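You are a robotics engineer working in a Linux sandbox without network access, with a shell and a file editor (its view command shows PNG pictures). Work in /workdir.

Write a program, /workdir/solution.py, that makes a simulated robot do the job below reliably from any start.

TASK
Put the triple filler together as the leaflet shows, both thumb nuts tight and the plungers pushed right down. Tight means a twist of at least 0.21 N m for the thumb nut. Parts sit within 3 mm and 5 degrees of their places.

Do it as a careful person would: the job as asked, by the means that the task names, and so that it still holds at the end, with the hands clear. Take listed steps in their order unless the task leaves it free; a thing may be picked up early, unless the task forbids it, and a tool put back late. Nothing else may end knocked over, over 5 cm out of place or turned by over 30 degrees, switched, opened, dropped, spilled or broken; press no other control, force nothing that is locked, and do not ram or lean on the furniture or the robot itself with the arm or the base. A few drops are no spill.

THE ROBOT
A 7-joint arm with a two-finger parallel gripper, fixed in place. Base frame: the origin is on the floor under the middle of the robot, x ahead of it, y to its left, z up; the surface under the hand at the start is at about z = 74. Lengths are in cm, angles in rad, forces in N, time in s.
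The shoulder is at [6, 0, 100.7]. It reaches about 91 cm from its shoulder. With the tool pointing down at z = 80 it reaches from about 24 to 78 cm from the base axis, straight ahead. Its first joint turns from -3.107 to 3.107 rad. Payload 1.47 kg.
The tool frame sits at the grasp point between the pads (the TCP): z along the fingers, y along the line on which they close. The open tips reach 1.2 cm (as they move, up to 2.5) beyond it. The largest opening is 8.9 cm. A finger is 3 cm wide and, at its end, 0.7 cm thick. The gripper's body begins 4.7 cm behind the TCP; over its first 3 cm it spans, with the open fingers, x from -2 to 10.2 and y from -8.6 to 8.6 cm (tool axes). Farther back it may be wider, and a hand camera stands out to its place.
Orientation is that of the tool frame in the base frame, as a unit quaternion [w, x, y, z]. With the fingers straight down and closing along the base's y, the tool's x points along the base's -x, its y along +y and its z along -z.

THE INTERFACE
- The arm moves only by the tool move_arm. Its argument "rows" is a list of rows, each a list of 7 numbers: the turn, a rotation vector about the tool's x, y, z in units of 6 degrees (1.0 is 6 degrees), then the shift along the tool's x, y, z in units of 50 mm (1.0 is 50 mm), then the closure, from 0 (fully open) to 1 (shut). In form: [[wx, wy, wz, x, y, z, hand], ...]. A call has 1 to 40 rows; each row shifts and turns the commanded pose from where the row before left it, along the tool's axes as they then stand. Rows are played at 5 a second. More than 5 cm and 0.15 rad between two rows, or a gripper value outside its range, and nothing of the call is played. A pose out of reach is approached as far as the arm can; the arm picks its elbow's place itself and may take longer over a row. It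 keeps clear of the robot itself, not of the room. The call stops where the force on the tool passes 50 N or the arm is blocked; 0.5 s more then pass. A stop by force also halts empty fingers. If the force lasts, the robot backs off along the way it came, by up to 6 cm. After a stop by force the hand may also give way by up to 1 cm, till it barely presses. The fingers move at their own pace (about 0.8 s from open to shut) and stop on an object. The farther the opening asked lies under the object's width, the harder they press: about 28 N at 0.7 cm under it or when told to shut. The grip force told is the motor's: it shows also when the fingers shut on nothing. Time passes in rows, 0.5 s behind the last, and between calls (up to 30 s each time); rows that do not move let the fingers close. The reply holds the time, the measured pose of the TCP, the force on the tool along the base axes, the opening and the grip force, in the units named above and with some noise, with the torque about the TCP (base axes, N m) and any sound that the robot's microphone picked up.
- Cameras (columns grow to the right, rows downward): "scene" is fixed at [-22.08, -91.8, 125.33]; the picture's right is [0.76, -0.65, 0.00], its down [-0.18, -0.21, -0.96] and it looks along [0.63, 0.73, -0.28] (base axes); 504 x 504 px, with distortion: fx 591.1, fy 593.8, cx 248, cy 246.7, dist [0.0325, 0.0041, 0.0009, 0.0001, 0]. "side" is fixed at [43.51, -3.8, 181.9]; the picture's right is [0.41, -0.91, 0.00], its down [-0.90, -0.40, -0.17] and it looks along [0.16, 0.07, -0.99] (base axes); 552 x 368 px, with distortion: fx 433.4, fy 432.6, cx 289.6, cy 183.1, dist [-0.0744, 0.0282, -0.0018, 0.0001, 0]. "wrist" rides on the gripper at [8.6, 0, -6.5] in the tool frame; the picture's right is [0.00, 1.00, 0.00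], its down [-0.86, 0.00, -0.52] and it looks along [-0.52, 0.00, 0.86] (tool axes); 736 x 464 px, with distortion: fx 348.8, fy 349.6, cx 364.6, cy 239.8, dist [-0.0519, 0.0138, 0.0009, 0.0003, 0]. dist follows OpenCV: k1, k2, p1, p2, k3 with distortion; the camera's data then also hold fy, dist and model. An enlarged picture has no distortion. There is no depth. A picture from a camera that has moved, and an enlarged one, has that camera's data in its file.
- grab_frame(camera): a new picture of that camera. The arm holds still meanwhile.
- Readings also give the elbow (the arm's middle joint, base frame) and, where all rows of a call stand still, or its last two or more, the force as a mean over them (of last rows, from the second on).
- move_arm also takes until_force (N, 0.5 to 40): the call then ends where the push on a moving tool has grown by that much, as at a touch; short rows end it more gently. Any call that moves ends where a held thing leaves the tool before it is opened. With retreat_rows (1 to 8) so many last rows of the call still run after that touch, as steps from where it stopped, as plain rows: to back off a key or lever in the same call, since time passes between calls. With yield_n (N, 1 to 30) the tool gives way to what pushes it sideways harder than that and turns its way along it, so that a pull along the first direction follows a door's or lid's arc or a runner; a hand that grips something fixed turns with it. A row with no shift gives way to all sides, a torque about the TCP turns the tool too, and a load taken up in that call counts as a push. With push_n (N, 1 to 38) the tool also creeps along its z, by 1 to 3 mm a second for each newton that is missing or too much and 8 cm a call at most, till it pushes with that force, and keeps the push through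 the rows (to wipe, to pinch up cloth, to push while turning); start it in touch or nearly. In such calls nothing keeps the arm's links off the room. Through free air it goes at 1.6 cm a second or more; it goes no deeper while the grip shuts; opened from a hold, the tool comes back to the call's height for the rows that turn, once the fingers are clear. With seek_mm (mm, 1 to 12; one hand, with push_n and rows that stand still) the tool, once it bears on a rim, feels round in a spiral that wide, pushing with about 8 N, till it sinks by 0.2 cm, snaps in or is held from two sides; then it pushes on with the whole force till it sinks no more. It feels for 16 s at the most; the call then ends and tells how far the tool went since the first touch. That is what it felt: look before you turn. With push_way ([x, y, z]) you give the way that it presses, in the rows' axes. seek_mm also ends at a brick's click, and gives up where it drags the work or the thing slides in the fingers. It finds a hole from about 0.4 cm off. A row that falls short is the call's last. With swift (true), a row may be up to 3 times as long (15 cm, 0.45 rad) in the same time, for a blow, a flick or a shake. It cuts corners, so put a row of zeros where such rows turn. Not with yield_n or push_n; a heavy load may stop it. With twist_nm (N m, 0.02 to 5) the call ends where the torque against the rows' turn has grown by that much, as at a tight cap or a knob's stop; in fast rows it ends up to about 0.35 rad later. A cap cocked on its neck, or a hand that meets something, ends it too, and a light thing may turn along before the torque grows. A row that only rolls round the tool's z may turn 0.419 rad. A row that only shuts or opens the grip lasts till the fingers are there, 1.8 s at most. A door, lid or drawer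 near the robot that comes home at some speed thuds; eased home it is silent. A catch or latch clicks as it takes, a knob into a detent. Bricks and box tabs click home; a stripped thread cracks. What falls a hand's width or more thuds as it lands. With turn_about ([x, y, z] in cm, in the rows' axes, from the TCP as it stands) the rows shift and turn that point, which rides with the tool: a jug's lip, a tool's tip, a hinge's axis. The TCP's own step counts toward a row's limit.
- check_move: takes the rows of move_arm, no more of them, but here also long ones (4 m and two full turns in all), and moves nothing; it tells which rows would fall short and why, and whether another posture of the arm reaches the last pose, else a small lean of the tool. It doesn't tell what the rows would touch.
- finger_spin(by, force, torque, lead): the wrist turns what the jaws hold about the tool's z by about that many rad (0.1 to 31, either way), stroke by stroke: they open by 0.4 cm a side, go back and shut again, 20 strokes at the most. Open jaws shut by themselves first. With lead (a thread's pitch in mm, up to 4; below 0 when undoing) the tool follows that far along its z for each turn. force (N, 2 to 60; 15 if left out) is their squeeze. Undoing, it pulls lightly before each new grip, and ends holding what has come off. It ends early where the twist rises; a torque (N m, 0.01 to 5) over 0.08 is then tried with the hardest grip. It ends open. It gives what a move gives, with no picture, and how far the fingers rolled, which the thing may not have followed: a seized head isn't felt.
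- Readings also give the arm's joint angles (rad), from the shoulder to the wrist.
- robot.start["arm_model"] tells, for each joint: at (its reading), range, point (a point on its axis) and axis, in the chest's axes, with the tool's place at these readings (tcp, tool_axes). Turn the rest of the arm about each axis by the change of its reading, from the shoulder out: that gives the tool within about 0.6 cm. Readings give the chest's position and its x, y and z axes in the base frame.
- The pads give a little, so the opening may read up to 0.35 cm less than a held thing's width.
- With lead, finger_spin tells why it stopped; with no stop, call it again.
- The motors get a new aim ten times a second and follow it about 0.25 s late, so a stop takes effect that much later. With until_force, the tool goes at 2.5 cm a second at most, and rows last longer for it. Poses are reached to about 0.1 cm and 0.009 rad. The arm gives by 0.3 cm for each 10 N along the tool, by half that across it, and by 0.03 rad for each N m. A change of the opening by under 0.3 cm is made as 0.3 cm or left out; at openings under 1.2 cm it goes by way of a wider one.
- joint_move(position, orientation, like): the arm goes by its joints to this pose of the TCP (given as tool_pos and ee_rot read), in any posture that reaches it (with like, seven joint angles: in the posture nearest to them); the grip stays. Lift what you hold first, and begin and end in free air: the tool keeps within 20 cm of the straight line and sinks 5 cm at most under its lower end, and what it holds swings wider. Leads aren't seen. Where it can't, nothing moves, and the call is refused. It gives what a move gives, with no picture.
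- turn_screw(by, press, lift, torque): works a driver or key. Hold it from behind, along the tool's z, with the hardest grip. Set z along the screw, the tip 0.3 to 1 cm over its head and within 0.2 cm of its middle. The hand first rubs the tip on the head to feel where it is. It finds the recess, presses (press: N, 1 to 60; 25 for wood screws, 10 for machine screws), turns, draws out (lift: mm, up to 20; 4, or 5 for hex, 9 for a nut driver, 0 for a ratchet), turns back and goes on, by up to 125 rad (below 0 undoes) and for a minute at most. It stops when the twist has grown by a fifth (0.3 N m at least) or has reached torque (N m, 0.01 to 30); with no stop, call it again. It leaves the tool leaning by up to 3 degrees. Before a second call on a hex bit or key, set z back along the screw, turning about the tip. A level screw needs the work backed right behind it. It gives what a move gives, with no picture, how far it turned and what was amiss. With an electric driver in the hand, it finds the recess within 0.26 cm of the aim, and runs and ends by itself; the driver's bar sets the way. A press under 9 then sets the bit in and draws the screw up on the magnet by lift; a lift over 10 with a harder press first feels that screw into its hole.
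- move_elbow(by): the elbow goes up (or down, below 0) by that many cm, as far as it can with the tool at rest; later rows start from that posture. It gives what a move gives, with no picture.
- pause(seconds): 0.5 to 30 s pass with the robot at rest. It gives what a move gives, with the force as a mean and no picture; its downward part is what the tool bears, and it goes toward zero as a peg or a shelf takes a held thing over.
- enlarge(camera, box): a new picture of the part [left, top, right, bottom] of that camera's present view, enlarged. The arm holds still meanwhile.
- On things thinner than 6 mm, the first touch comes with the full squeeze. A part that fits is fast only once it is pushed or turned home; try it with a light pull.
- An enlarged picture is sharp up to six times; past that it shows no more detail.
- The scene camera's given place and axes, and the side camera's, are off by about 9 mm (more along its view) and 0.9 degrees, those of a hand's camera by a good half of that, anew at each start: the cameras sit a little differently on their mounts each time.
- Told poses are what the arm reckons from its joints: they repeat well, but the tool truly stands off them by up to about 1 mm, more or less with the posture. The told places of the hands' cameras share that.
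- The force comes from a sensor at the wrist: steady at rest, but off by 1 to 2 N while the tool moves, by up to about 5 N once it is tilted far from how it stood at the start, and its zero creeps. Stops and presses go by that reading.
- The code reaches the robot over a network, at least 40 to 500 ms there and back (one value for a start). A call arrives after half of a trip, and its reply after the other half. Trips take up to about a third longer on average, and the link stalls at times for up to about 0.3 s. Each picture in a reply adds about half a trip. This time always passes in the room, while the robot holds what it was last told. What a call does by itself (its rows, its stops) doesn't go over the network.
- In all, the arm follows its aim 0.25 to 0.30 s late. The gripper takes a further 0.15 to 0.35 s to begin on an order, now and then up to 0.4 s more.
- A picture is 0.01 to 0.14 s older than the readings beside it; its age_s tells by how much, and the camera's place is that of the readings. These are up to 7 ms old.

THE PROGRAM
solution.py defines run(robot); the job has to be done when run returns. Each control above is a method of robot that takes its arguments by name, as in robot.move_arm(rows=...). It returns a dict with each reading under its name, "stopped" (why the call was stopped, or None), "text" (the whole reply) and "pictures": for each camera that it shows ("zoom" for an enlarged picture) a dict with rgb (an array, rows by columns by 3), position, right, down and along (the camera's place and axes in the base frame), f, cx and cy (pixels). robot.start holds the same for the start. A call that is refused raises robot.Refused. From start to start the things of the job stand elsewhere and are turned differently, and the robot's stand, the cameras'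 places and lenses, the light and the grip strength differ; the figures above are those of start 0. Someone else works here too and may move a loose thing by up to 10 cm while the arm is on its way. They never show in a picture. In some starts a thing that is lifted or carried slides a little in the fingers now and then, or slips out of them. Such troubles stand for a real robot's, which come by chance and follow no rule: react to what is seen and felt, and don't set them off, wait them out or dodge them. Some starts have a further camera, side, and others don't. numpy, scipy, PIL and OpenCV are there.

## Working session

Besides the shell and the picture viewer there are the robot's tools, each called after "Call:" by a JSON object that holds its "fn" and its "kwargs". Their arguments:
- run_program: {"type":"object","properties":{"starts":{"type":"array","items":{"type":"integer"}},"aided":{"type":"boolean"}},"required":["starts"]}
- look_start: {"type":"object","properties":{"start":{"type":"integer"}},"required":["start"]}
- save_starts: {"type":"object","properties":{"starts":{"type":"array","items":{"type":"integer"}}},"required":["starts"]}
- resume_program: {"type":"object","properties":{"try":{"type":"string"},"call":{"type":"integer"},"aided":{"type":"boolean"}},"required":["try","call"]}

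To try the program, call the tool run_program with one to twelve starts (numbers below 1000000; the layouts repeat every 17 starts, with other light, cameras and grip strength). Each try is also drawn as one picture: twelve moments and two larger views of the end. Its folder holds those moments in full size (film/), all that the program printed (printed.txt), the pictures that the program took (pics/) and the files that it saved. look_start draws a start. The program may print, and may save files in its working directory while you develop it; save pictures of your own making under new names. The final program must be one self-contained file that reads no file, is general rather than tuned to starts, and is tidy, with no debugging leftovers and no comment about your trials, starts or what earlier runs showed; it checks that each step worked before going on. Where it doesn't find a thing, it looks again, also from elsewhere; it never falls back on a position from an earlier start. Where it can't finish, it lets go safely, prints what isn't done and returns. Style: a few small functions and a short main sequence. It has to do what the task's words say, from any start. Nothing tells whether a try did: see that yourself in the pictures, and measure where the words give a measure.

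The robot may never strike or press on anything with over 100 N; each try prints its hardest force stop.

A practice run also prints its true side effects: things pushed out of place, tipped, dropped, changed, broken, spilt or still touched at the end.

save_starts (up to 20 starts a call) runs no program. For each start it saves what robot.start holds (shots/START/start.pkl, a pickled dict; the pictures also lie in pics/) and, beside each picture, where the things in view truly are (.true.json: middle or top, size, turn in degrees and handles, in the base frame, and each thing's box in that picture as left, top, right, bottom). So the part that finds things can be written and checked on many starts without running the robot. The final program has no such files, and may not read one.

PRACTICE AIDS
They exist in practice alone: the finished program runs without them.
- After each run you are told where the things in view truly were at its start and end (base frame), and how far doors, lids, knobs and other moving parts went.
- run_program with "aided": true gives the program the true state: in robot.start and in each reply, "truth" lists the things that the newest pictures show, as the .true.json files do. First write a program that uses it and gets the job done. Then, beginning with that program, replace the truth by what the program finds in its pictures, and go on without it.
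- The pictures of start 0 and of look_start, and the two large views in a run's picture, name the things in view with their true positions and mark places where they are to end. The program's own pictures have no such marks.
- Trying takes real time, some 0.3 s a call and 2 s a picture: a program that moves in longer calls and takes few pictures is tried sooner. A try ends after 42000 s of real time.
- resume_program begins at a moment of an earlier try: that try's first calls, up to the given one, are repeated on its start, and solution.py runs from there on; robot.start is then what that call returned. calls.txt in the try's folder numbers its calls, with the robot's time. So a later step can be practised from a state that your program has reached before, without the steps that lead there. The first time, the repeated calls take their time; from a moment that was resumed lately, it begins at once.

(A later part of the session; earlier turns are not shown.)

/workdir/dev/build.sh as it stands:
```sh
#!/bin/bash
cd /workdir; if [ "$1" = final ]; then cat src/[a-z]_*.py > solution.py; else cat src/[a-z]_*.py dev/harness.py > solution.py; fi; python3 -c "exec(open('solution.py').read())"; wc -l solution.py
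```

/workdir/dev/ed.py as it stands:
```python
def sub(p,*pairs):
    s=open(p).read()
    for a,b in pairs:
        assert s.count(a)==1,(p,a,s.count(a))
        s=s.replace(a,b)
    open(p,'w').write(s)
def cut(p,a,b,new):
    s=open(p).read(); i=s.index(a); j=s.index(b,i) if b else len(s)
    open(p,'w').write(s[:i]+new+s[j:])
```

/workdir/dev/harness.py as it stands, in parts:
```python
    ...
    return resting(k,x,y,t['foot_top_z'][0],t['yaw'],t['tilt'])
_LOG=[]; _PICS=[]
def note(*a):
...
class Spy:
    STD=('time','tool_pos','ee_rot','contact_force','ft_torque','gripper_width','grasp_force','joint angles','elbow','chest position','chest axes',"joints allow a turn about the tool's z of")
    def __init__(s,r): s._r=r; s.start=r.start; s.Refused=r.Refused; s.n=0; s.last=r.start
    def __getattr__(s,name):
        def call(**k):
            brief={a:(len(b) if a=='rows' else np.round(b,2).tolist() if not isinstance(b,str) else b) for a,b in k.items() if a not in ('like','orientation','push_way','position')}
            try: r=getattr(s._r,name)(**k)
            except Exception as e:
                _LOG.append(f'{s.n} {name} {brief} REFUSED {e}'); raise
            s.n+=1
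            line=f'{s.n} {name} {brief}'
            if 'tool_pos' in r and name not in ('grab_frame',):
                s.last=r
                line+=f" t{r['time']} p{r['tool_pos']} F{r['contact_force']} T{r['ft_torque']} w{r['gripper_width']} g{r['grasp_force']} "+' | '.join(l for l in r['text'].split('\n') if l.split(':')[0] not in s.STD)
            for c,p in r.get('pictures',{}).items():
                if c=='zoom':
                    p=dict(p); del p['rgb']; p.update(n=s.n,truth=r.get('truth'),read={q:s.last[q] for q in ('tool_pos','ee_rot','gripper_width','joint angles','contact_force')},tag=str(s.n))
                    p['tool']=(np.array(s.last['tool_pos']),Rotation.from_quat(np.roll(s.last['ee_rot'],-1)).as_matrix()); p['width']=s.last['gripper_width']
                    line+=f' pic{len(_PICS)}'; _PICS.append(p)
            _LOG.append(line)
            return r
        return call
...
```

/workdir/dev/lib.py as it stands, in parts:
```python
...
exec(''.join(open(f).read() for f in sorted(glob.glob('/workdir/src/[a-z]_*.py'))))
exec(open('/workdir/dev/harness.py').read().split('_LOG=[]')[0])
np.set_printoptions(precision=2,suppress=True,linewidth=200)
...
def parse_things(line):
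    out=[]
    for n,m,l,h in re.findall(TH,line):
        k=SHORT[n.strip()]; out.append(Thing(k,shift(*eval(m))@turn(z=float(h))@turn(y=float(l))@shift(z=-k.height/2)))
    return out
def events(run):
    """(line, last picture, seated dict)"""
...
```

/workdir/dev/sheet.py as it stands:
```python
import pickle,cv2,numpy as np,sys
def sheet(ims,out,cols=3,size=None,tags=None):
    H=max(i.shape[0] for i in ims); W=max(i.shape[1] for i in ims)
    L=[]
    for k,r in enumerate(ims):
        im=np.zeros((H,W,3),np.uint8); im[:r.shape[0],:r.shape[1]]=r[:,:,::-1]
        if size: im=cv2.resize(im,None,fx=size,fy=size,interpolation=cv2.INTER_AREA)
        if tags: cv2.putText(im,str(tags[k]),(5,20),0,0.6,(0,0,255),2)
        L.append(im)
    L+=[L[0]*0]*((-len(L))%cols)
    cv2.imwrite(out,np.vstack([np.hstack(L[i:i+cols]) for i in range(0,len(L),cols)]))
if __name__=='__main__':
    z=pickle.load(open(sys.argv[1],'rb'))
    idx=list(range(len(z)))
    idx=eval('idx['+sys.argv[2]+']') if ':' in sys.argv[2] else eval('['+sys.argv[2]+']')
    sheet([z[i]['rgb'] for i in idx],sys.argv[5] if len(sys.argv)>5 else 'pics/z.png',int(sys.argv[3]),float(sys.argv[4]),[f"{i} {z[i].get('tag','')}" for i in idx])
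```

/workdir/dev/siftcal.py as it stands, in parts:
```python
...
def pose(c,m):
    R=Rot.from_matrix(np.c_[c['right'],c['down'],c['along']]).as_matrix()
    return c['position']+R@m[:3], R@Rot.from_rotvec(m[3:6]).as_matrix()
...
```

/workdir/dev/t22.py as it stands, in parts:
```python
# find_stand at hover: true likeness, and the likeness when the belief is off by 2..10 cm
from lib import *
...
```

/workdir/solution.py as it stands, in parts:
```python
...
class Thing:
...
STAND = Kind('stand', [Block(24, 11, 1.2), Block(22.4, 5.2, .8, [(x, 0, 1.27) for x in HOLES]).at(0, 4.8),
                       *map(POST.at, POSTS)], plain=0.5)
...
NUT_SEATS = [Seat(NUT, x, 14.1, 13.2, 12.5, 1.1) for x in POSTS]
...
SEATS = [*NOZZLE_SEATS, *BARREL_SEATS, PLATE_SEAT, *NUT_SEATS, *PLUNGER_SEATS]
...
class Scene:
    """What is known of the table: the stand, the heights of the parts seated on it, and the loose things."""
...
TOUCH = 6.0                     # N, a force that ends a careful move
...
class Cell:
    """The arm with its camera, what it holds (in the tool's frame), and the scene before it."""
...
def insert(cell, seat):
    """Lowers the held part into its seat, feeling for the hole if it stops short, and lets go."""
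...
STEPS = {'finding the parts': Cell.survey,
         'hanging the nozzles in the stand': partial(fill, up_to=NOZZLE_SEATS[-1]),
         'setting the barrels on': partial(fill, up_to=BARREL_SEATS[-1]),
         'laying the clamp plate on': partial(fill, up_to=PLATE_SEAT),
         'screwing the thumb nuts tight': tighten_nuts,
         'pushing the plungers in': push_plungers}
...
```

```bash
cd /workdir && dev/build.sh && grep -n '' runs/021_start16/calls.txt | sed -n '360,368p' | cut -c1-150; grep -n '' runs/021_start25/calls.txt | sed -n '388,394p' | cut -c1-150; tail -3 /tmp/a.txt; head -c 1500 runs/019_start11/log.txt
```

```text
1600 solution.py
360:360 1278.0 s move_arm
361:361 1279.4 s move_arm
362:362 1280.6 s pause
363:363 1280.8 s enlarge
364:364 1291.9 s move_arm
365:365 1294.5 s move_arm
366:366 1297.1 s joint_move
367:367 1298.3 s pause
368:368 1298.5 s enlarge
388:388 1259.6 s pause
389:389 1259.9 s enlarge
390:390 1274.8 s move_arm
391:391 1276.4 s move_arm
392:392 1278.1 s joint_move
393:393 1279.5 s pause
394:394 1279.8 s enlarge
ok 278 L8 thumb nut x9.85 at [ 68.5 -19.7  74.8] on stand [ -9.1 -15.1] l180 h-92 ['[ 53. -36.] l90', '[ 53. -36.] l90'] 17s
ok 299 L13 thumb nut x9.85 at [ 64.4 -21.9  74.8] on stand [-11.4  17.7] l180 h16 ['[ 62. -18.] l90', '[ 62. -18.] l90'] 18s
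ok 313 L5 thumb nut x-9.85 at [ 63.8 -14.2  74.8] on stand [-9.2 -9.5] l180 h13 ['[ 53. -33.] l90', '[ 53. -33.] l90'] 19s
1 grab_frame {'camera': 'wrist'}
2 move_arm {'rows': 1} t197.4 p[79.6, 31.41, 101.0] F[0.4, -0.7, -1.0] T[0.1, -0.01, 0.05] w8.87 g0.0 
3 joint_move {} t199.8 p[49.29, 26.03, 109.65] F[0.3, 0.6, -0.4] T[-0.08, 0.02, -0.05] w8.87 g0.0 
4 pause {'seconds': 0.5} t200.9 p[49.29, 26.06, 109.63] F[0.4, 0.6, -0.2] T[-0.08, 0.05, -0.06] w8.87 g0.0 mean force: [0.3, 0.61, -0.4]
5 enlarge {'camera': 'wrist', 'box': [0, 0, 736, 464]} pic0
6 joint_move {} t202.8 p[53.2, 0.04, 109.56] F[0.7, 0.1, -0.2] T[-0.02, 0.06, 0.0] w8.87 g0.0 
7 pause {'seconds': 0.5} t203.9 p[53.23, 0.07, 109.6] F[0.6, 0.1, -0.6] T[-0.02, 0.03, -0.01] w8.87 g0.0 mean force: [0.55, 0.06, -0.47]
8 enlarge {'camera': 'wrist', 'box': [0, 0, 736, 464]} pic1
9 joint_move {} t205.9 p[49.23, -25.94, 109.65] F[0.4, 0.8, -0.6] T[-0.11, 0.01, -0.08] w8.87 g0.2 
10 pause {'seconds': 0.5} t206.9 p[49.24, -25.92, 109.63] F[0.6, 0.6, -0.5] T[-0.09, 0.03, -0.06] w8.87 g0.0 mean force: [0.53, 0.66, -0.53]
11 enlarge {'camera': 'wrist', 'box': [0, 0, 736, 464]} pic2
12 joint_move {} t215.5 p[62.59, 0.5, 97.05] F[0.3, 0.4, 0.1] T[-0.07, 0.06, -0.01] w8.87 g0.0 
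13 pause {'seconds': 0.5} t216.7 p[62.58, 0.48, 97.05] F[0.5, 0.3, 0.2] T[-0.06, 0.09, 0.0] w8.87 g0.1 mean force: [0.4, 0.26, 0.07]
14 enlarge {'camera': 'wrist', 'box': [202.4, 0.0, 482.74, 406.56]} pic3
15 joint_move {} t219.5 p[62.53, 0.45, 97.04] F[0.2, 0.1, -0.3] T[-0.02, 0.05, 0.0] w8.87 g0.1 
16 pause {'seconds': 0.5} t220.5 p[62.53, 0.45, 97.05] F[0.3, 0.0, -0.4] T[0
```

Call:
{"fn": "resume_program", "kwargs": {"try": "021_start16", "call": 365, "aided": true}}

```text
start 16: the program ran to its end; ended at 1735 s after 287 calls; force stops 0; side effects: none; picture: runs/022_start16/film.png
truly, at the start (base frame, cm): filler stand middle [49.2, -3.4, 81.1], turned 71.0 degrees; filler nozzle middle [56.8, 42.1, 76.0], turned -153.0 degrees; filler barrel middle [64.5, -14.5, 77.0], turned 125.0 degrees; filler plunger middle [54.0, 31.0, 78.2], turned 134.0 degrees; filler nozzle middle [79.0, 8.6, 76.0], turned -130.0 degrees; filler barrel middle [64.0, 5.9, 77.0], turned 84.0 degrees; filler plunger middle [55.4, 24.7, 78.2], turned 125.0 degrees; filler nozzle middle [66.5, -0.8, 76.0], turned 20.0 degrees; filler barrel middle [80.2, -25.4, 77.0], turned -159.0 degrees; filler plunger middle [75.8, 15.6, 78.2], turned -23.0 degrees; clamp plate middle [72.0, -27.3, 75.9], turned -84.0 degrees; thumb nut middle [77.6, 1.7, 74.7], turned -60.0 degrees; thumb nut middle [72.2, -8.1, 74.7], turned -53.0 degrees
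truly, at the end (base frame, cm): filler stand middle [49.1, -3.4, 81.1], turned 71.0 degrees; filler nozzle middle [50.7, 1.3, 79.0], turned -154.0 degrees; filler barrel middle [49.1, -3.4, 82.9], turned 176.0 degrees; filler plunger middle [47.2, 16.2, 75.3], turned -114.0 degrees; filler nozzle middle [49.1, -3.4, 79.0], turned -121.0 degrees; filler barrel middle [47.6, -8.0, 82.9], turned 100.0 degrees; filler plunger middle [47.6, -8.1, 85.3], turned 97.0 degrees; filler nozzle middle [47.5, -8.1, 79.0], turned 104.0 degrees; filler barrel middle [50.7, 1.3, 82.9], turned -76.0 degrees; filler plunger middle [49.1, -3.4, 85.3], turned 4.0 degrees; clamp plate middle [49.1, -3.3, 86.2], turned 71.0 degrees; thumb nut middle [52.4, 5.9, 87.2], turned 85.0 degrees; thumb nut middle [45.9, -12.6, 87.3], turned -10.0 degrees; filler rack middle [66.5, 27.0, 75.7], turned -90.0 degrees; plate rest middle [72.0, -27.3, 74.8], turned -84.0 degrees
Setback: the stand was not found
Setback: the stand was not found
Setback: the stand was not found
Setback: the stand was not found
Setback: the stand was not found
Setback: the stand was not found
Setback: the stand was not found
Setback: the stand was not found
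Setback: the stand was not found
Setback: the stand was not found
Setback: the stand was not found
Setback: the stand was not found
Setback: the stand was not found
Setback: the stand was not found
Setback: the stand was not found
Not done: finding the parts, hanging the nozzles in the stand, setting the barrels on, laying the clamp plate on, screwing the thumb nuts tight, pushing the plungers in
cpu 38 s, 90 pics, 264 MB
```

Call:
{"fn": "resume_program", "kwargs": {"try": "021_start25", "call": 391, "aided": true}}

```text
start 25: the program ran to its end; ended at 1751 s after 287 calls; force stops 0; side effects: none; picture: runs/023_start25/film.png
truly, at the start (base frame, cm): filler stand middle [54.2, -9.3, 81.1], turned 85.0 degrees; filler nozzle middle [64.7, 0.3, 76.0], turned -102.0 degrees; filler barrel middle [55.4, -29.0, 77.0], turned 139.0 degrees; filler plunger middle [52.5, 11.7, 78.2], turned 94.0 degrees; filler nozzle middle [73.5, -9.7, 76.0], turned 105.0 degrees; filler barrel middle [81.7, -41.1, 77.0], turned 177.0 degrees; filler plunger middle [72.8, 18.0, 78.8], turned -90.0 degrees; filler nozzle middle [80.3, 10.2, 76.0], turned 175.0 degrees; filler barrel middle [51.8, -43.0, 77.0], turned -170.0 degrees; filler plunger middle [70.8, 4.8, 78.2], turned -144.0 degrees; clamp plate middle [70.5, -37.5, 75.9], turned -84.0 degrees; thumb nut middle [71.9, -1.1, 74.7], turned -73.0 degrees; thumb nut middle [72.5, -18.1, 74.7], turned -40.0 degrees
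truly, at the end (base frame, cm): filler stand middle [54.2, -9.3, 81.1], turned 85.0 degrees; filler nozzle middle [53.8, -14.2, 79.0], turned -165.0 degrees; filler barrel middle [53.8, -14.2, 82.9], turned 120.0 degrees; filler plunger middle [53.8, -14.3, 85.3], turned 74.0 degrees; filler nozzle middle [54.2, -9.3, 79.0], turned 141.0 degrees; filler barrel middle [54.6, -4.4, 82.9], turned -61.0 degrees; filler plunger middle [76.2, -14.1, 75.3], turned 122.0 degrees; filler nozzle middle [54.6, -4.4, 79.0], turned -150.0 degrees; filler barrel middle [54.2, -9.3, 82.9], turned 161.0 degrees; filler plunger middle [54.2, -9.4, 85.3], turned 150.0 degrees; clamp plate middle [54.1, -9.3, 86.2], turned -95.0 degrees; thumb nut middle [53.3, -19.1, 87.3], turned 27.0 degrees; thumb nut middle [55.0, 0.5, 87.2], turned 124.0 degrees; filler rack middle [69.3, 18.1, 75.7], turned -90.0 degrees; plate rest middle [70.5, -37.5, 74.8], turned -84.0 degrees; leaflet middle [94.4, -10.6, 87.3], turned -90.0 degrees
Setback: the stand was not found
Setback: the stand was not found
Setback: the stand was not found
Setback: the stand was not found
Setback: the stand was not found
Setback: the stand was not found
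Setback: the stand was not found
Setback: the stand was not found
Setback: the stand was not found
Setback: the stand was not found
Setback: the stand was not found
Setback: the stand was not found
Setback: the stand was not found
Setback: the stand was not found
Setback: the stand was not found
Not done: finding the parts, hanging the nozzles in the stand, setting the barrels on, laying the clamp plate on, screwing the thumb nuts tight, pushing the plungers in
cpu 40 s, 90 pics, 266 MB
```

```bash
cd /workdir && export OMP_NUM_THREADS=1 OPENBLAS_NUM_THREADS=1 && cat > dev/resume.py <<'E'
# resume.py RUN CALL: dev build whose calibration is replaced by the state of that run at that call
from lib import *
run,call=sys.argv[1],int(sys.argv[2]); stand=None; fast=set(); done=False
for line,z,pic,seated in events(run):
    if pic is not None and z[pic]['n']>call: break
    S=seated
    if line.startswith('# find_stand'): stand=parse_things(line.split('->')[1])[0]
    if line.startswith('# >>> pick') and 'lunger' in line: done=True
mount=[p for p in z if p['n']<=call][-1]['mount']
os.system('/workdir/dev/build.sh')
open('/workdir/solution.py','a').write(f'''
def _cal(s):
    s.camera.mount=np.array({mount.tolist()}); s.scene=Scene(Thing(STAND,np.array({stand.pose.tolist()})))
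    s.scene.seated={{SEATS[i]:h for i,h in {[(SEATS.index(s),h) for s,h in S.items()]}}}
    if {done}: s.scene.fastened=set(NUT_SEATS)
Cell.calibrate_camera=_cal
if {done}: del STEPS['screwing the thumb nuts tight']
''')
print(len(S),'seated',done,stand.middle,stand.heading)
E
python3 - <<'E'
import sys; sys.path.insert(0,'dev')
from ed import *
sub('dev/harness.py',
("            try: r=getattr(s._r,name)(**k)\n","            try: r=s.inject(name,k) or getattr(s._r,name)(**k)\n"),
("    def __getattr__(s,name):\n",'''    def inject(s,name,k):
        if not DROPS or name!='move_arm': return None
        rows=k['rows']
        if rows[0][6]<1: s.fresh=True
        if rows[0][6]==1 and len(rows)>10 and k.get('until_force')==TOUCH and s.last['gripper_width']>1.5 and s.fresh:
            s.fresh=False
            if s.rng.random()<DROPS:
                j=int(s.rng.integers(3,len(rows)-1)); s._r.move_arm(rows=rows[:j],until_force=TOUCH); s.n+=2
                s._r.move_arm(rows=[[0.]*6+[max(0,1-(s.last['gripper_width']+.8)/8.9)]]*3)
                r=dict(s._r.move_arm(rows=[[0.]*6+[1.]])); r['stopped']='injected drop'; r['text']+='\\ninjected drop in row %d'%j; return r
    def __getattr__(s,name):
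'''),
("s.n=0; s.last=r.start","s.n=0; s.last=r.start; s.fresh=False; s.rng=np.random.default_rng()"),
("_LOG=[]; _PICS=[]","_LOG=[]; _PICS=[]; DROPS=0"))
E
cd dev && python3 resume.py 021_start16 365
```

```text
1610 solution.py
11 seated True [49.09 -3.35 81.05] 70.6
```

Call:
{"fn": "resume_program", "kwargs": {"try": "021_start16", "call": 365, "aided": true}}

```text
start 16: the program ran to its end; ended at 1457 s after 87 calls; force stops 0; side effects: none; picture: runs/024_start16/film.png
truly, at the start (base frame, cm): filler stand middle [49.2, -3.4, 81.1], turned 71.0 degrees; filler nozzle middle [56.8, 42.1, 76.0], turned -153.0 degrees; filler barrel middle [64.5, -14.5, 77.0], turned 125.0 degrees; filler plunger middle [54.0, 31.0, 78.2], turned 134.0 degrees; filler nozzle middle [79.0, 8.6, 76.0], turned -130.0 degrees; filler barrel middle [64.0, 5.9, 77.0], turned 84.0 degrees; filler plunger middle [55.4, 24.7, 78.2], turned 125.0 degrees; filler nozzle middle [66.5, -0.8, 76.0], turned 20.0 degrees; filler barrel middle [80.2, -25.4, 77.0], turned -159.0 degrees; filler plunger middle [75.8, 15.6, 78.2], turned -23.0 degrees; clamp plate middle [72.0, -27.3, 75.9], turned -84.0 degrees; thumb nut middle [77.6, 1.7, 74.7], turned -60.0 degrees; thumb nut middle [72.2, -8.1, 74.7], turned -53.0 degrees
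truly, at the end (base frame, cm): filler stand middle [49.1, -3.4, 81.1], turned 71.0 degrees; filler nozzle middle [50.7, 1.3, 79.0], turned -154.0 degrees; filler barrel middle [49.1, -3.4, 82.9], turned 176.0 degrees; filler plunger middle [50.7, 1.2, 85.3], turned -128.0 degrees; filler nozzle middle [49.1, -3.4, 79.0], turned -121.0 degrees; filler barrel middle [47.6, -8.0, 82.9], turned 100.0 degrees; filler plunger middle [47.6, -8.1, 85.3], turned 97.0 degrees; filler nozzle middle [47.5, -8.1, 79.0], turned 104.0 degrees; filler barrel middle [50.7, 1.3, 82.9], turned -76.0 degrees; filler plunger middle [49.1, -3.4, 85.3], turned 4.0 degrees; clamp plate middle [49.1, -3.3, 86.2], turned 71.0 degrees; thumb nut middle [52.4, 5.9, 87.2], turned 85.0 degrees; thumb nut middle [45.9, -12.6, 87.3], turned -10.0 degrees; plate rest middle [72.0, -27.3, 74.8], turned -84.0 degrees
The filler is assembled.
cpu 49 s, 32 pics, 278 MB
```

```bash
cd /workdir && export OMP_NUM_THREADS=1 OPENBLAS_NUM_THREADS=1 && grep '^#' runs/024_start16/log.txt | cut -c1-200 | head -24; cd dev && python3 resume.py 021_start25 391
```

```text
# find_stand   -> 0.84 stand[49.06, -3.41, 81.05] l0.0 h70.6 fits 0.83 0.83 0.84 0.83 0.55
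# check_seat  seat(lunger 5)  ->  None foot 7.14 off 0.28 lean 0.0 fits 0.37
# check_seat  seat(lunger 0)  ->  7.1 foot 7.04 off 0.04 lean 0.2 fits 0.98
# check_seat  seat(lunger -5)  ->  7.1 foot 7.01 off 0.21 lean 0.2 fits 1.11
# take_stock   ->  rack 66,27,0.0 l0 q1.07; flet 92,1,0.1 l29 q0.96; rest 72,-27,0.0 l0 q1.03; nger 47,16,1.3 l90 q0.99 LACKS 
# >>> pick  lunger[47.2, 16.15, 75.35] l90.0 h156.5 hold(c1.4 l30) [43.1, 17.9, 77.0, -23.9, -55.0, -49.3]
# look_again  lunger[47.2, 16.15, 75.35] l90.0 h156.5 -> lunger[47.19, 16.19, 75.35] l90.0 h156.1 fits 1.18 1.17 1.18 1.17
# >>> insert  seat(lunger 5)
# find_stand    -> 0.87 stand[49.1, -3.47, 81.05] l0.0 h70.7 fits 0.87 0.87 0.87 0.87 0.63
# as_held lunger[50.73, 1.27, 91.92] l0.0 h-50.0 [52.3, 1.2, 96.3, 1.6, 30.2, -5.8]  -> 1.17 lunger[50.73, 1.27, 91.92] l0.0 h-50.0 fits 1.20 1.20 0.87 1.23 1.14
# check_seat  seat(lunger 5)  ->  7.1 foot 10.91 off 0.17 lean 0.1 fits 0.47
# find_stand    -> 0.90 stand[49.09, -3.4, 81.05] l0.0 h70.6 fits 0.90 0.89 0.89 0.89 0.70
# find_stand    -> 0.88 stand[49.07, -3.42, 81.05] l0.0 h70.6 fits 0.88 0.88 0.88 0.88 0.61
# find_stand    -> 0.91 stand[49.08, -3.44, 81.05] l0.0 h70.6 fits 0.88 0.88 0.88 0.61 0.91
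# find_stand   -> 0.85 stand[49.08, -3.42, 81.05] l0.0 h70.6 fits 0.85 0.85 0.85 0.82 0.51
# check_seat  seat(lunger 5)  ->  7.1 foot 7.02 off 0.13 lean 0.1 fits 1.14
# check_seat  seat(lunger 0)  ->  7.1 foot 7.03 off 0.04 lean 0.1 fits 1.05
# check_seat  seat(lunger -5)  ->  7.1 foot 7.03 off 0.18 lean 0.1 fits 1.09
# take_stock   ->  flet 92,1,0.1 l29 q0.96; rack 66,27,0.0 l0 q1.09; rest 72,-27,0.0 l0 q1.08 LACKS 
1610 solution.py
11 seated True [54.08 -9.26 81.05] 85.1
```

Call:
{"fn": "resume_program", "kwargs": {"try": "021_start25", "call": 391, "aided": true}}

```text
start 25: the program ran to its end; ended at 1493 s after 105 calls; force stops 0; side effects: none; picture: runs/025_start25/film.png
truly, at the start (base frame, cm): filler stand middle [54.2, -9.3, 81.1], turned 85.0 degrees; filler nozzle middle [64.7, 0.3, 76.0], turned -102.0 degrees; filler barrel middle [55.4, -29.0, 77.0], turned 139.0 degrees; filler plunger middle [52.5, 11.7, 78.2], turned 94.0 degrees; filler nozzle middle [73.5, -9.7, 76.0], turned 105.0 degrees; filler barrel middle [81.7, -41.1, 77.0], turned 177.0 degrees; filler plunger middle [72.8, 18.0, 78.8], turned -90.0 degrees; filler nozzle middle [80.3, 10.2, 76.0], turned 175.0 degrees; filler barrel middle [51.8, -43.0, 77.0], turned -170.0 degrees; filler plunger middle [70.8, 4.8, 78.2], turned -144.0 degrees; clamp plate middle [70.5, -37.5, 75.9], turned -84.0 degrees; thumb nut middle [71.9, -1.1, 74.7], turned -73.0 degrees; thumb nut middle [72.5, -18.1, 74.7], turned -40.0 degrees
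truly, at the end (base frame, cm): filler stand middle [54.2, -9.3, 81.1], turned 85.0 degrees; filler nozzle middle [53.8, -14.2, 79.0], turned -165.0 degrees; filler barrel middle [53.8, -14.2, 82.9], turned 120.0 degrees; filler plunger middle [53.8, -14.3, 85.3], turned 74.0 degrees; filler nozzle middle [54.2, -9.3, 79.0], turned 141.0 degrees; filler barrel middle [54.6, -4.4, 82.9], turned -61.0 degrees; filler plunger middle [54.6, -4.4, 85.3], turned -96.0 degrees; filler nozzle middle [54.6, -4.4, 79.0], turned -150.0 degrees; filler barrel middle [54.2, -9.3, 82.9], turned 161.0 degrees; filler plunger middle [54.2, -9.4, 85.3], turned 150.0 degrees; clamp plate middle [54.1, -9.3, 86.2], turned -95.0 degrees; thumb nut middle [53.3, -19.1, 87.3], turned 27.0 degrees; thumb nut middle [55.0, 0.5, 87.2], turned 124.0 degrees; filler rack middle [69.3, 18.1, 75.7], turned -90.0 degrees
The filler is assembled.
cpu 33 s, 34 pics, 266 MB
```

```bash
cd /workdir && dev/build.sh && echo "DROPS=0.3" >> solution.py
```

```text
1610 solution.py
```

Call:
{"fn": "run_program", "kwargs": {"starts": [34,35,37,38,40,41,43,44,46,49], "aided": true}}

```text
start 34: the program ran to its end; ended at 1040 s after 525 calls; force stops 0; side effects: none; picture: runs/026_start34/film.png
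truly, at the start (base frame, cm): filler stand middle [51.6, 6.0, 81.1], turned -87.0 degrees; filler nozzle middle [65.9, -0.4, 76.0], turned 108.0 degrees; filler barrel middle [55.5, -12.1, 77.0], turned -31.0 degrees; filler plunger middle [55.5, 37.6, 78.2], turned -165.0 degrees; filler nozzle middle [78.1, 21.9, 76.0], turned -96.0 degrees; filler barrel middle [62.4, -7.9, 77.0], turned 117.0 degrees; filler plunger middle [53.1, 23.6, 78.2], turned -132.0 degrees; filler nozzle middle [66.3, 12.4, 76.0], turned 133.0 degrees; filler barrel middle [71.7, -11.6, 77.0], turned -2.0 degrees; filler plunger middle [69.2, 23.4, 78.8], turned -94.0 degrees; clamp plate middle [71.1, -27.3, 75.9], turned -89.0 degrees; thumb nut middle [77.5, 12.6, 74.7], turned 142.0 degrees; thumb nut middle [78.1, 5.2, 74.7], turned -44.0 degrees; plate rest middle [71.1, -27.3, 74.8], turned -89.0 degrees
truly, at the end (base frame, cm): filler stand middle [51.6, 6.0, 81.1], turned -87.0 degrees; filler nozzle middle [51.9, 1.1, 79.0], turned 24.0 degrees; filler barrel middle [51.7, 6.1, 82.9], turned 56.0 degrees; filler plunger middle [55.5, 37.6, 78.2], turned -165.0 degrees; filler nozzle middle [51.4, 11.0, 79.0], turned -51.0 degrees; filler barrel middle [51.9, 1.1, 82.9], turned 80.0 degrees; filler plunger middle [53.1, 23.6, 78.2], turned -132.0 degrees; filler nozzle middle [51.7, 6.1, 79.0], turned -177.0 degrees; filler barrel middle [51.4, 11.0, 82.9], turned 67.0 degrees; filler plunger middle [69.2, 23.4, 78.8], turned -94.0 degrees; clamp plate middle [60.7, -1.8, 75.1], turned 58.0 degrees; thumb nut middle [77.5, 12.6, 74.7], turned 142.0 degrees; thumb nut middle [78.1, 5.2, 74.7], turned -44.0 degrees
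Setback: injected drop
Setback: injected drop
Setback: injected drop
Setback: injected drop
Setback: injected drop
Setback: no clamp plate was found that the hand can take
Setback: no clamp plate was found that the hand can take
Setback: no clamp plate was found that the hand can take
Setback: no clamp plate was found that the hand can take
Setback: no clamp plate was found that the hand can take
Setback: no clamp plate was found that the hand can take
Setback: no clamp plate was found that the hand can take
Setback: no clamp plate was found that the hand can take
Setback: no clamp plate was found that the hand can take
Setback: no clamp plate was found that the hand can take
Setback: no clamp plate was found that the hand can take
Setback: no clamp plate was found that the hand can take
Not done: laying the clamp plate on, screwing the thumb nuts tight, pushing the plungers in
cpu 622 s, 250 pics, 309 MB

start 35: the program ran to its end; ended at 1818 s after 679 calls; force stops 0; side effects: none; picture: runs/026_start35/film.png
truly, at the start (base frame, cm): filler stand middle [54.3, 5.8, 81.1], turned -103.0 degrees; filler nozzle middle [79.4, 43.7, 76.0], turned -98.0 degrees; filler barrel middle [76.3, -2.6, 77.0], turned 65.0 degrees; filler plunger middle [51.4, 39.0, 78.2], turned -135.0 degrees; filler nozzle middle [78.6, 34.7, 76.0], turned -128.0 degrees; filler barrel middle [57.3, -28.7, 77.0], turned -31.0 degrees; filler plunger middle [50.6, 27.2, 78.2], turned -12.0 degrees; filler nozzle middle [65.3, 48.6, 76.0], turned 128.0 degrees; filler barrel middle [55.5, -21.0, 77.0], turned 170.0 degrees; filler plunger middle [70.0, 26.0, 78.8], turned -90.0 degrees; clamp plate middle [71.1, -19.3, 75.9], turned -92.0 degrees; thumb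 nut middle [66.6, -3.6, 74.7], turned -99.0 degrees; thumb nut middle [66.0, 8.0, 74.7], turned 116.0 degrees; plate rest middle [71.1, -19.3, 74.8], turned -92.0 degrees
truly, at the end (base frame, cm): filler stand middle [54.3, 5.8, 81.1], turned -103.0 degrees; filler nozzle middle [55.3, 10.7, 79.0], turned -90.0 degrees; filler barrel middle [55.3, 10.7, 82.9], turned -144.0 degrees; filler plunger middle [55.3, 10.7, 85.3], turned -113.0 degrees; filler nozzle middle [53.2, 0.9, 79.0], turned 174.0 degrees; filler barrel middle [53.3, 0.9, 82.9], turned 25.0 degrees; filler plunger middle [53.3, 0.9, 85.3], turned -50.0 degrees; filler nozzle middle [54.3, 5.8, 79.0], turned -23.0 degrees; filler barrel middle [54.3, 5.8, 82.9], turned 177.0 degrees; filler plunger middle [54.3, 5.8, 85.3], turned -57.0 degrees; clamp plate middle [54.2, 5.8, 86.2], turned 77.0 degrees; thumb nut middle [56.5, 15.4, 87.2], turned 82.0 degrees; thumb nut middle [52.2, -3.8, 87.3], turned -152.0 degrees; plate rest middle [71.1, -19.3, 74.8], turned -92.0 degrees
Setback: injected drop
Setback: injected drop
Setback: injected drop
Setback: injected drop
Setback: injected drop
Setback: injected drop
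Setback: injected drop
Setback: injected drop
The filler is assembled.
cpu 149 s, 209 pics, 300 MB

start 37: the program ran to its end; ended at 715 s after 352 calls; force stops 0; side effects: none; picture: runs/026_start37/film.png
truly, at the start (base frame, cm): filler stand middle [63.1, 2.8, 81.1], turned -92.0 degrees; filler nozzle middle [48.7, 19.2, 76.0], turned 42.0 degrees; filler barrel middle [46.1, 3.1, 77.0], turned 83.0 degrees; filler plunger middle [52.0, 33.1, 78.2], turned 41.0 degrees; filler nozzle middle [76.0, 13.8, 76.0], turned -122.0 degrees; filler barrel middle [51.6, -3.4, 77.0], turned 38.0 degrees; filler plunger middle [68.7, 26.1, 78.8], turned -88.0 degrees; filler nozzle middle [52.1, 7.6, 76.0], turned -112.0 degrees; filler barrel middle [48.6, -32.4, 77.0], turned -123.0 degrees; filler plunger middle [68.9, 20.1, 78.8], turned -88.0 degrees; clamp plate middle [64.9, -24.8, 75.9], turned -80.0 degrees; thumb nut middle [77.2, -3.5, 74.7], turned -106.0 degrees; thumb nut middle [79.9, 5.3, 74.7], turned 3.0 degrees; filler rack middle [65.2, 26.0, 75.7], turned -88.0 degrees
truly, at the end (base frame, cm): filler stand middle [63.1, 2.8, 81.1], turned -92.0 degrees; filler nozzle middle [63.3, 7.8, 79.0], turned -28.0 degrees; filler barrel middle [48.0, 20.8, 75.8], turned 23.0 degrees; filler plunger middle [52.0, 33.1, 78.2], turned 41.0 degrees; filler nozzle middle [63.1, 2.8, 79.0], turned -109.0 degrees; filler barrel middle [63.1, -2.2, 82.9], turned -9.0 degrees; filler plunger middle [68.7, 26.1, 78.8], turned -88.0 degrees; filler nozzle middle [63.0, -2.2, 79.0], turned -163.0 degrees; filler barrel middle [48.6, -32.4, 77.0], turned -123.0 degrees; filler plunger middle [68.9, 20.1, 78.8], turned -88.0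 degrees; clamp plate middle [64.9, -24.8, 75.9], turned -80.0 degrees; thumb nut middle [77.2, -3.5, 74.7], turned -106.0 degrees; thumb nut middle [79.9, 5.3, 74.7], turned 3.0 degrees; filler rack middle [65.2, 26.0, 75.7], turned -88.0 degrees
Setback: injected drop
Setback: injected drop
Setback: injected drop
Setback: the barrel is not where it was
Setback: injected drop
Setback: injected drop
Setback: joint_move was refused: it found no way there; nothing moved
Setback: joint_move was refused: it found no way there; nothing moved
Setback: joint_move was refused: it found no way there; nothing moved
Setback: joint_move was refused: it found no way there; nothing moved
Setback: joint_move was refused: it found no way there; nothing moved
Setback: joint_move was refused: it found no way there; nothing moved
Setback: joint_move was refused: it found no way there; nothing moved
Setback: joint_move was refused: it found no way there; nothing moved
Setback: joint_move was refused: it found no way there; nothing moved
Setback: joint_move was refused: it found no way there; nothing moved
Setback: joint_move was refused: it found no way there; nothing moved
Setback: joint_move was refused: it found no way there; nothing moved
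Not done: setting the barrels on, laying the clamp plate on, screwing the thumb nuts tight, pushing the plungers in
cpu 141 s, 123 pics, 289 MB

start 38: the program ran to its end; ended at 1851 s after 678 calls; force stops 1, the hardest at 61 N; side effects: none; picture: runs/026_start38/film.png
truly, at the start (base frame, cm): filler stand middle [54.6, 8.9, 81.1], turned 4.0 degrees; filler nozzle middle [77.9, 30.0, 76.0], turned -86.0 degrees; filler barrel middle [45.3, -6.1, 77.0], turned 89.0 degrees; filler plunger middle [49.2, 31.3, 78.2], turned -77.0 degrees; filler nozzle middle [73.3, 8.8, 76.0], turned 74.0 degrees; filler barrel middle [52.9, -9.7, 77.0], turned -42.0 degrees; filler plunger middle [46.7, 20.7, 78.2], turned 33.0 degrees; filler nozzle middle [71.5, 16.4, 76.0], turned 154.0 degrees; filler barrel middle [61.1, -5.7, 77.0], turned 126.0 degrees; filler plunger middle [70.0, 26.0, 78.8], turned -90.0 degrees; clamp plate middle [71.9, -25.3, 75.9], turned -91.0 degrees; thumb nut middle [74.2, 3.0, 74.7], turned -106.0 degrees; thumb nut middle [68.7, -3.1, 74.7], turned -17.0 degrees
truly, at the end (base frame, cm): filler stand middle [54.6, 8.9, 81.1], turned 4.0 degrees; filler nozzle middle [59.6, 9.3, 79.0], turned -75.0 degrees; filler barrel middle [59.6, 9.3, 82.9], turned -29.0 degrees; filler plunger middle [59.6, 9.2, 85.3], turned -115.0 degrees; filler nozzle middle [54.6, 8.9, 79.0], turned 105.0 degrees; filler barrel middle [54.6, 8.9, 82.9], turned -11.0 degrees; filler plunger middle [49.7, 8.6, 85.3], turned 6.0 degrees; filler nozzle middle [49.6, 8.5, 79.0], turned 109.0 degrees; filler barrel middle [49.7, 8.5, 82.9], turned 139.0 degrees; filler plunger middle [54.6, 8.9, 85.3], turned -118.0 degrees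; clamp plate middle [54.6, 8.9, 86.2], turned 4.0 degrees; thumb nut middle [64.4, 9.6, 87.2], turned 42.0 degrees; thumb nut middle [44.8, 8.2, 87.2], turned 48.0 degrees; plate rest middle [71.9, -25.3, 74.8], turned -91.0 degrees
Setback: injected drop
Setback: injected drop
Setback: the hand touched something on its way
Setback: the hand touched something on its way
Setback: the hand touched something on its way
Setback: stopped in row 7: the force on the tool passed its limit at 61 N (the readings are from after the stop)
The filler is assembled.
cpu 257 s, 201 pics, 327 MB

start 40: the program ran to its end; ended at 1626 s after 552 calls; force stops 0; side effects: none; picture: runs/026_start40/film.png
truly, at the start (base frame, cm): filler stand middle [63.8, -0.2, 81.1], turned -88.0 degrees; filler nozzle middle [52.2, 35.4, 76.0], turned -97.0 degrees; filler barrel middle [51.2, -7.5, 77.0], turned 148.0 degrees; filler plunger middle [59.3, 40.8, 78.2], turned -119.0 degrees; filler nozzle middle [81.8, 25.8, 76.0], turned -116.0 degrees; filler barrel middle [51.4, -27.0, 77.0], turned 39.0 degrees; filler plunger middle [67.8, 29.6, 78.8], turned -108.0 degrees; filler nozzle middle [50.6, 18.3, 76.0], turned -72.0 degrees; filler barrel middle [73.9, -10.8, 77.0], turned 139.0 degrees; filler plunger middle [58.9, 16.2, 78.2], turned 106.0 degrees; clamp plate middle [68.5, -28.1, 75.9], turned -79.0 degrees; thumb nut middle [76.4, 8.3, 74.7], turned 31.0 degrees; thumb nut middle [74.8, 2.3, 74.7], turned 136.0 degrees; filler rack middle [64.5, 30.7, 75.7], turned -108.0 degrees; plate rest middle [68.5, -28.1, 74.8], turned -79.0 degrees
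truly, at the end (base frame, cm): filler stand middle [63.8, -0.2, 81.1], turned -88.0 degrees; filler nozzle middle [63.8, -0.3, 79.0], turned -87.0 degrees; filler barrel middle [64.1, -5.3, 82.9], turned 66.0 degrees; filler plunger middle [63.7, 4.7, 85.3], turned -105.0 degrees; filler nozzle middle [64.0, -5.3, 79.0], turned 177.0 degrees; filler barrel middle [63.6, 4.6, 82.9], turned 129.0 degrees; filler plunger middle [63.9, -0.3, 85.3], turned 167.0 degrees; filler nozzle middle [63.6, 4.7, 79.0], turned -17.0 degrees; filler barrel middle [63.9, -0.3, 82.9], turned 89.0 degrees; filler plunger middle [64.1, -5.3, 85.3], turned 122.0 degrees; clamp plate middle [63.7, -0.3, 86.2], turned -88.0 degrees; thumb nut middle [63.5, 9.6, 87.2], turned 121.0 degrees; thumb nut middle [64.1, -10.0, 87.3], turned -157.0 degrees; plate rest middle [68.5, -28.1, 74.8], turned -79.0 degrees
Setback: injected drop
Setback: injected drop
Setback: injected drop
Setback: injected drop
The filler is assembled.
cpu 116 s, 154 pics, 301 MB

start 41: the program ran to its end; ended at 1301 s after 514 calls; force stops 0; side effects: none; picture: runs/026_start41/film.png
truly, at the start (base frame, cm): filler stand middle [51.2, -5.3, 81.1], turned 12.0 degrees; filler nozzle middle [78.0, 11.7, 76.0], turned -69.0 degrees; filler barrel middle [55.2, -22.6, 77.0], turned 73.0 degrees; filler plunger middle [51.0, 36.2, 78.2], turned 27.0 degrees; filler nozzle middle [77.8, 2.4, 76.0], turned -151.0 degrees; filler barrel middle [79.0, -14.0, 77.0], turned -156.0 degrees; filler plunger middle [52.1, 20.3, 78.2], turned 78.0 degrees; filler nozzle middle [49.0, 7.8, 76.0], turned 42.0 degrees; filler barrel middle [48.7, -29.9, 77.0], turned 168.0 degrees; filler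 plunger middle [60.1, 14.3, 78.2], turned -105.0 degrees; clamp plate middle [66.7, -27.2, 75.9], turned -107.0 degrees; thumb nut middle [68.5, 1.5, 74.7], turned 169.0 degrees; thumb nut middle [74.8, -5.5, 74.7], turned 159.0 degrees; plate rest middle [66.7, -27.2, 74.8], turned -107.0 degrees
truly, at the end (base frame, cm): filler stand middle [51.2, -5.3, 81.1], turned 12.0 degrees; filler nozzle middle [56.0, -4.1, 79.0], turned -21.0 degrees; filler barrel middle [46.4, -6.3, 82.9], turned 105.0 degrees; filler plunger middle [56.1, -4.1, 85.3], turned -22.0 degrees; filler nozzle middle [51.2, -5.2, 79.0], turned -151.0 degrees; filler barrel middle [56.0, -4.1, 82.9], turned -143.0 degrees; filler plunger middle [51.3, -5.2, 85.3], turned 48.0 degrees; filler nozzle middle [46.3, -6.3, 79.0], turned 34.0 degrees; filler barrel middle [51.3, -5.3, 82.9], turned -157.0 degrees; filler plunger middle [46.4, -6.3, 85.3], turned -122.0 degrees; clamp plate middle [51.3, -5.2, 86.2], turned 12.0 degrees; thumb nut middle [41.6, -7.4, 87.3], turned -145.0 degrees; thumb nut middle [60.8, -3.2, 87.2], turned -48.0 degrees; filler rack middle [66.5, 27.0, 75.7], turned -90.0 degrees
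Setback: injected drop
Setback: injected drop
Setback: injected drop
Setback: injected drop
The filler is assembled.
cpu 103 s, 150 pics, 291 MB

start 43: the program ran to its end; ended at 1555 s after 757 calls; force stops 2, the hardest at 62 N; side effects: tf nut0 on the floor; picture: runs/026_start43/film.png
truly, at the start (base frame, cm): filler stand middle [56.7, -14.7, 81.1], turned -76.0 degrees; filler nozzle middle [50.5, 15.7, 76.0], turned 11.0 degrees; filler barrel middle [78.9, -34.7, 77.0], turned -115.0 degrees; filler plunger middle [65.7, 29.0, 78.2], turned -73.0 degrees; filler nozzle middle [47.7, 29.0, 76.0], turned -95.0 degrees; filler barrel middle [45.1, -32.5, 77.0], turned 0.0 degrees; filler plunger middle [75.1, 13.0, 78.8], turned -114.0 degrees; filler nozzle middle [58.9, 21.8, 76.0], turned -90.0 degrees; filler barrel middle [56.7, -34.2, 77.0], turned 96.0 degrees; filler plunger middle [72.7, 7.5, 78.8], turned -114.0 degrees; clamp plate middle [67.8, -41.5, 75.9], turned -93.0 degrees; thumb nut middle [70.8, -1.7, 74.7], turned 156.0 degrees; thumb nut middle [70.0, -25.9, 74.7], turned 169.0 degrees; filler rack middle [71.9, 14.4, 75.7], turned -114.0 degrees
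truly, at the end (base frame, cm): filler stand middle [56.8, -14.7, 81.1], turned -76.0 degrees; filler nozzle middle [58.0, -19.5, 79.0], turned -53.0 degrees; filler barrel middle [55.5, -9.9, 82.9], turned -5.0 degrees; filler plunger middle [65.7, 29.0, 78.2], turned -73.0 degrees; filler nozzle middle [55.5, -9.9, 79.0], turned -179.0 degrees; filler barrel middle [56.8, -14.8, 82.9], turned 65.0 degrees; filler plunger middle [75.1, 13.0, 78.8], turned -114.0 degrees; filler nozzle middle [56.8, -14.8, 79.0], turned -176.0 degrees; filler barrel middle [58.0, -19.5, 82.9], turned 108.0 degrees; filler plunger middle [72.7, 7.5, 78.8], turned -114.0 degrees; clamp plate middle [56.8, -14.8, 86.2], turned -76.0 degrees; thumb nut middle [-15.1, -57.9, 0.7], turned 157.0 degrees; thumb nut middle [59.1, -24.2, 88.0], turned -174.0 degrees; filler rack middle [71.9, 14.4, 75.7], turned -114.0 degrees
Setback: injected drop
Setback: injected drop
Setback: injected drop
Setback: stopped in row 6: the force on the tool passed its limit at 62 N (the readings are from after the stop)
solution.py:638: RuntimeWarning: divide by zero encountered in divide
  index = np.clip(v / depth, 0, rows - 1).astype(int) * columns + np.clip(u / depth, 0, columns - 1).astype(int)
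Setback: stopped in row 7: the force on the tool passed its limit at 53 N (the readings are from after the stop)
Setback: injected drop
Setback: injected drop
Setback: joint_move was refused: it found no way there; nothing moved
Setback: injected drop
Setback: no thumb nut was found that the hand can take
Setback: no thumb nut was found that the hand can take
Setback: no thumb nut was found that the hand can take
Setback: no thumb nut was found that the hand can take
Setback: the hand touched something on its way
Setback: no thumb nut was found that the hand can take
Setback: no thumb nut was found that the hand can take
Setback: no thumb nut was found that the hand can take
Setback: no thumb nut was found that the hand can take
Setback: no thumb nut was found that the hand can take
Setback: no thumb nut was found that the hand can take
Not done: screwing the thumb nuts tight, pushing the plungers in
cpu 254 s, 306 pics, 312 MB

start 44: the program ran to its end; ended at 1267 s after 509 calls; force stops 1, the hardest at 62 N; side effects: none; picture: runs/026_start44/film.png
truly, at the start (base frame, cm): filler stand middle [52.0, -6.7, 81.1], turned 140.0 degrees; filler nozzle middle [69.8, 6.3, 76.0], turned 156.0 degrees; filler barrel middle [79.2, -27.8, 77.0], turned -13.0 degrees; filler plunger middle [63.4, 35.3, 78.2], turned -162.0 degrees; filler nozzle middle [77.1, 37.6, 76.0], turned 164.0 degrees; filler barrel middle [61.3, -37.7, 77.0], turned -64.0 degrees; filler plunger middle [64.6, 21.0, 78.8], turned -101.0 degrees; filler nozzle middle [82.9, 23.5, 76.0], turned 158.0 degrees; filler barrel middle [48.5, -29.5, 77.0], turned 178.0 degrees; filler plunger middle [63.5, 15.1, 78.8], turned -101.0 degrees; clamp plate middle [71.7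, -23.8, 75.9], turned -91.0 degrees; thumb nut middle [74.1, 12.5, 74.7], turned 99.0 degrees; thumb nut middle [73.3, -2.2, 74.7], turned -18.0 degrees; filler rack middle [61.2, 21.7, 75.7], turned -101.0 degrees
truly, at the end (base frame, cm): filler stand middle [52.0, -6.7, 81.1], turned 140.0 degrees; filler nozzle middle [55.9, -9.8, 79.0], turned 137.0 degrees; filler barrel middle [79.2, -27.8, 77.0], turned -13.0 degrees; filler plunger middle [63.4, 35.3, 78.2], turned -162.0 degrees; filler nozzle middle [48.1, -3.4, 79.0], turned -143.0 degrees; filler barrel middle [52.4, -17.9, 79.9], turned 58.0 degrees; filler plunger middle [64.6, 21.0, 78.8], turned -101.0 degrees; filler nozzle middle [52.5, -17.9, 76.1], turned 135.0 degrees; filler barrel middle [56.0, -9.8, 82.9], turned -155.0 degrees; filler plunger middle [63.5, 15.1, 78.8], turned -101.0 degrees; clamp plate middle [71.7, -23.8, 75.9], turned -91.0 degrees; thumb nut middle [74.1, 12.5, 74.7], turned 99.0 degrees; thumb nut middle [73.3, -2.2, 74.7], turned -18.0 degrees; plate rest middle [71.7, -23.8, 74.8], turned -91.0 degrees
Setback: injected drop
Setback: the barrel is not where it was
Setback: injected drop
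Setback: stopped in row 4: the force on the tool passed its limit at 62 N (the readings are from after the stop)
Setback: the hand touched something on its way
Setback: injected drop
Setback: no nozzle was found that the hand can take
Setback: no nozzle was found that the hand can take
Setback: no nozzle was found that the hand can take
Setback: no nozzle was found that the hand can take
Setback: no nozzle was found that the hand can take
Setback: no nozzle was found that the hand can take
Setback: no nozzle was found that the hand can take
Setback: no nozzle was found that the hand can take
Setback: no nozzle was found that the hand can take
Setback: no nozzle was found that the hand can take
Not done: setting the barrels on, laying the clamp plate on, screwing the thumb nuts tight, pushing the plungers in
cpu 301 s, 235 pics, 296 MB

start 46: the program ran to its end; ended at 1186 s after 514 calls; force stops 0; side effects: none; picture: runs/026_start46/film.png
truly, at the start (base frame, cm): filler stand middle [63.5, -5.0, 81.1], turned -90.0 degrees; filler nozzle middle [52.3, 30.5, 76.0], turned -166.0 degrees; filler barrel middle [45.6, -33.1, 77.0], turned -110.0 degrees; filler plunger middle [44.5, 25.5, 78.2], turned -119.0 degrees; filler nozzle middle [52.5, 3.2, 76.0], turned -113.0 degrees; filler barrel middle [52.6, -42.1, 77.0], turned -175.0 degrees; filler plunger middle [44.0, 10.5, 78.2], turned -138.0 degrees; filler nozzle middle [79.4, 15.2, 76.0], turned -92.0 degrees; filler barrel middle [80.0, -13.3, 77.0], turned 27.0 degrees; filler plunger middle [54.2, 14.0, 78.2], turned -174.0 degrees; clamp plate middle [71.2, -30.9, 75.9], turned -89.0 degrees; thumb nut middle [76.3, -3.9, 74.7], turned 124.0 degrees; thumb nut middle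 [73.7, -15.1, 74.7], turned 59.0 degrees; filler rack middle [66.5, 22.0, 75.7], turned -90.0 degrees
truly, at the end (base frame, cm): filler stand middle [63.7, -5.0, 81.1], turned -89.0 degrees; filler nozzle middle [63.6, -0.1, 79.0], turned 108.0 degrees; filler barrel middle [45.6, -33.1, 77.0], turned -110.0 degrees; filler plunger middle [44.5, 25.5, 78.2], turned -119.0 degrees; filler nozzle middle [63.7, -10.0, 79.0], turned -130.0 degrees; filler barrel middle [52.6, -42.1, 77.0], turned -175.0 degrees; filler plunger middle [44.0, 10.5, 78.2], turned -138.0 degrees; filler nozzle middle [63.7, -5.0, 79.0], turned -123.0 degrees; filler barrel middle [63.7, -10.0, 82.9], turned -145.0 degrees; filler plunger middle [54.2, 14.0, 78.2], turned -174.0 degrees; clamp plate middle [71.2, -30.9, 75.9], turned -89.0 degrees; thumb nut middle [76.3, -3.9, 74.7], turned 124.0 degrees; thumb nut middle [73.7, -15.1, 74.7], turned 59.0 degrees; plate rest middle [71.2, -30.9, 74.8], turned -89.0 degrees; leaflet middle [94.0, -4.1, 87.3], turned -91.0 degrees; filler rack middle [66.5, 22.0, 75.7], turned -90.0 degrees
Setback: injected drop
Setback: injected drop
Setback: the hand touched something on its way
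Setback: no nozzle was found that the hand can take
Setback: no nozzle was found that the hand can take
Setback: no nozzle was found that the hand can take
Setback: no nozzle was found that the hand can take
Setback: no nozzle was found that the hand can take
Setback: no nozzle was found that the hand can take
Setback: no nozzle was found that the hand can take
Setback: no nozzle was found that the hand can take
Setback: no nozzle was found that the hand can take
Setback: no nozzle was found that the hand can take
Setback: no nozzle was found that the hand can take
Setback: the barrel is not where it was
Setback: injected drop
Not done: setting the barrels on, laying the clamp plate on, screwing the thumb nuts tight, pushing the plungers in
cpu 326 s, 233 pics, 290 MB

start 49: the program ran to its end; ended at 1513 s after 526 calls; force stops 0; side effects: none; picture: runs/026_start49/film.png
truly, at the start (base frame, cm): filler stand middle [53.8, -11.5, 81.1], turned 180.0 degrees; filler nozzle middle [53.3, 16.7, 76.0], turned -153.0 degrees; filler barrel middle [76.0, -14.8, 77.0], turned 145.0 degrees; filler plunger middle [70.6, 31.4, 78.8], turned -91.0 degrees; filler nozzle middle [76.8, 2.2, 76.0], turned -16.0 degrees; filler barrel middle [60.6, -37.4, 77.0], turned 59.0 degrees; filler plunger middle [46.0, 11.7, 78.2], turned -91.0 degrees; filler nozzle middle [59.2, -0.7, 76.0], turned 21.0 degrees; filler barrel middle [43.7, -32.2, 77.0], turned -112.0 degrees; filler plunger middle [62.3, 9.5, 78.2], turned 15.0 degrees; clamp plate middle [70.3, -36.1, 75.9], turned -97.0 degrees; thumb nut middle [66.4, -1.5, 74.7], turned 80.0 degrees; thumb nut middle [77.9, -6.0, 74.7], turned -102.0 degrees; filler rack middle [67.0, 25.5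, 75.7], turned -91.0 degrees
truly, at the end (base frame, cm): filler stand middle [53.8, -11.3, 81.1], turned 179.0 degrees; filler nozzle middle [58.8, -11.2, 79.0], turned 170.0 degrees; filler barrel middle [48.8, -11.2, 82.9], turned 143.0 degrees; filler plunger middle [58.9, -11.2, 85.3], turned -179.0 degrees; filler nozzle middle [53.8, -11.2, 79.0], turned -11.0 degrees; filler barrel middle [58.9, -11.2, 82.9], turned 83.0 degrees; filler plunger middle [53.9, -11.2, 85.3], turned -29.0 degrees; filler nozzle middle [48.8, -11.2, 79.0], turned -6.0 degrees; filler barrel middle [53.9, -11.2, 82.9], turned -94.0 degrees; filler plunger middle [48.9, -11.2, 85.3], turned -7.0 degrees; clamp plate middle [53.9, -11.2, 86.2], turned -1.0 degrees; thumb nut middle [44.0, -11.2, 87.2], turned 58.0 degrees; thumb nut middle [63.6, -11.4, 87.2], turned -54.0 degrees; filler rack middle [67.0, 25.5, 75.7], turned -91.0 degrees
Setback: injected drop
Setback: injected drop
Setback: injected drop
Setback: injected drop
The filler is assembled.
cpu 102 s, 154 pics, 299 MB
```

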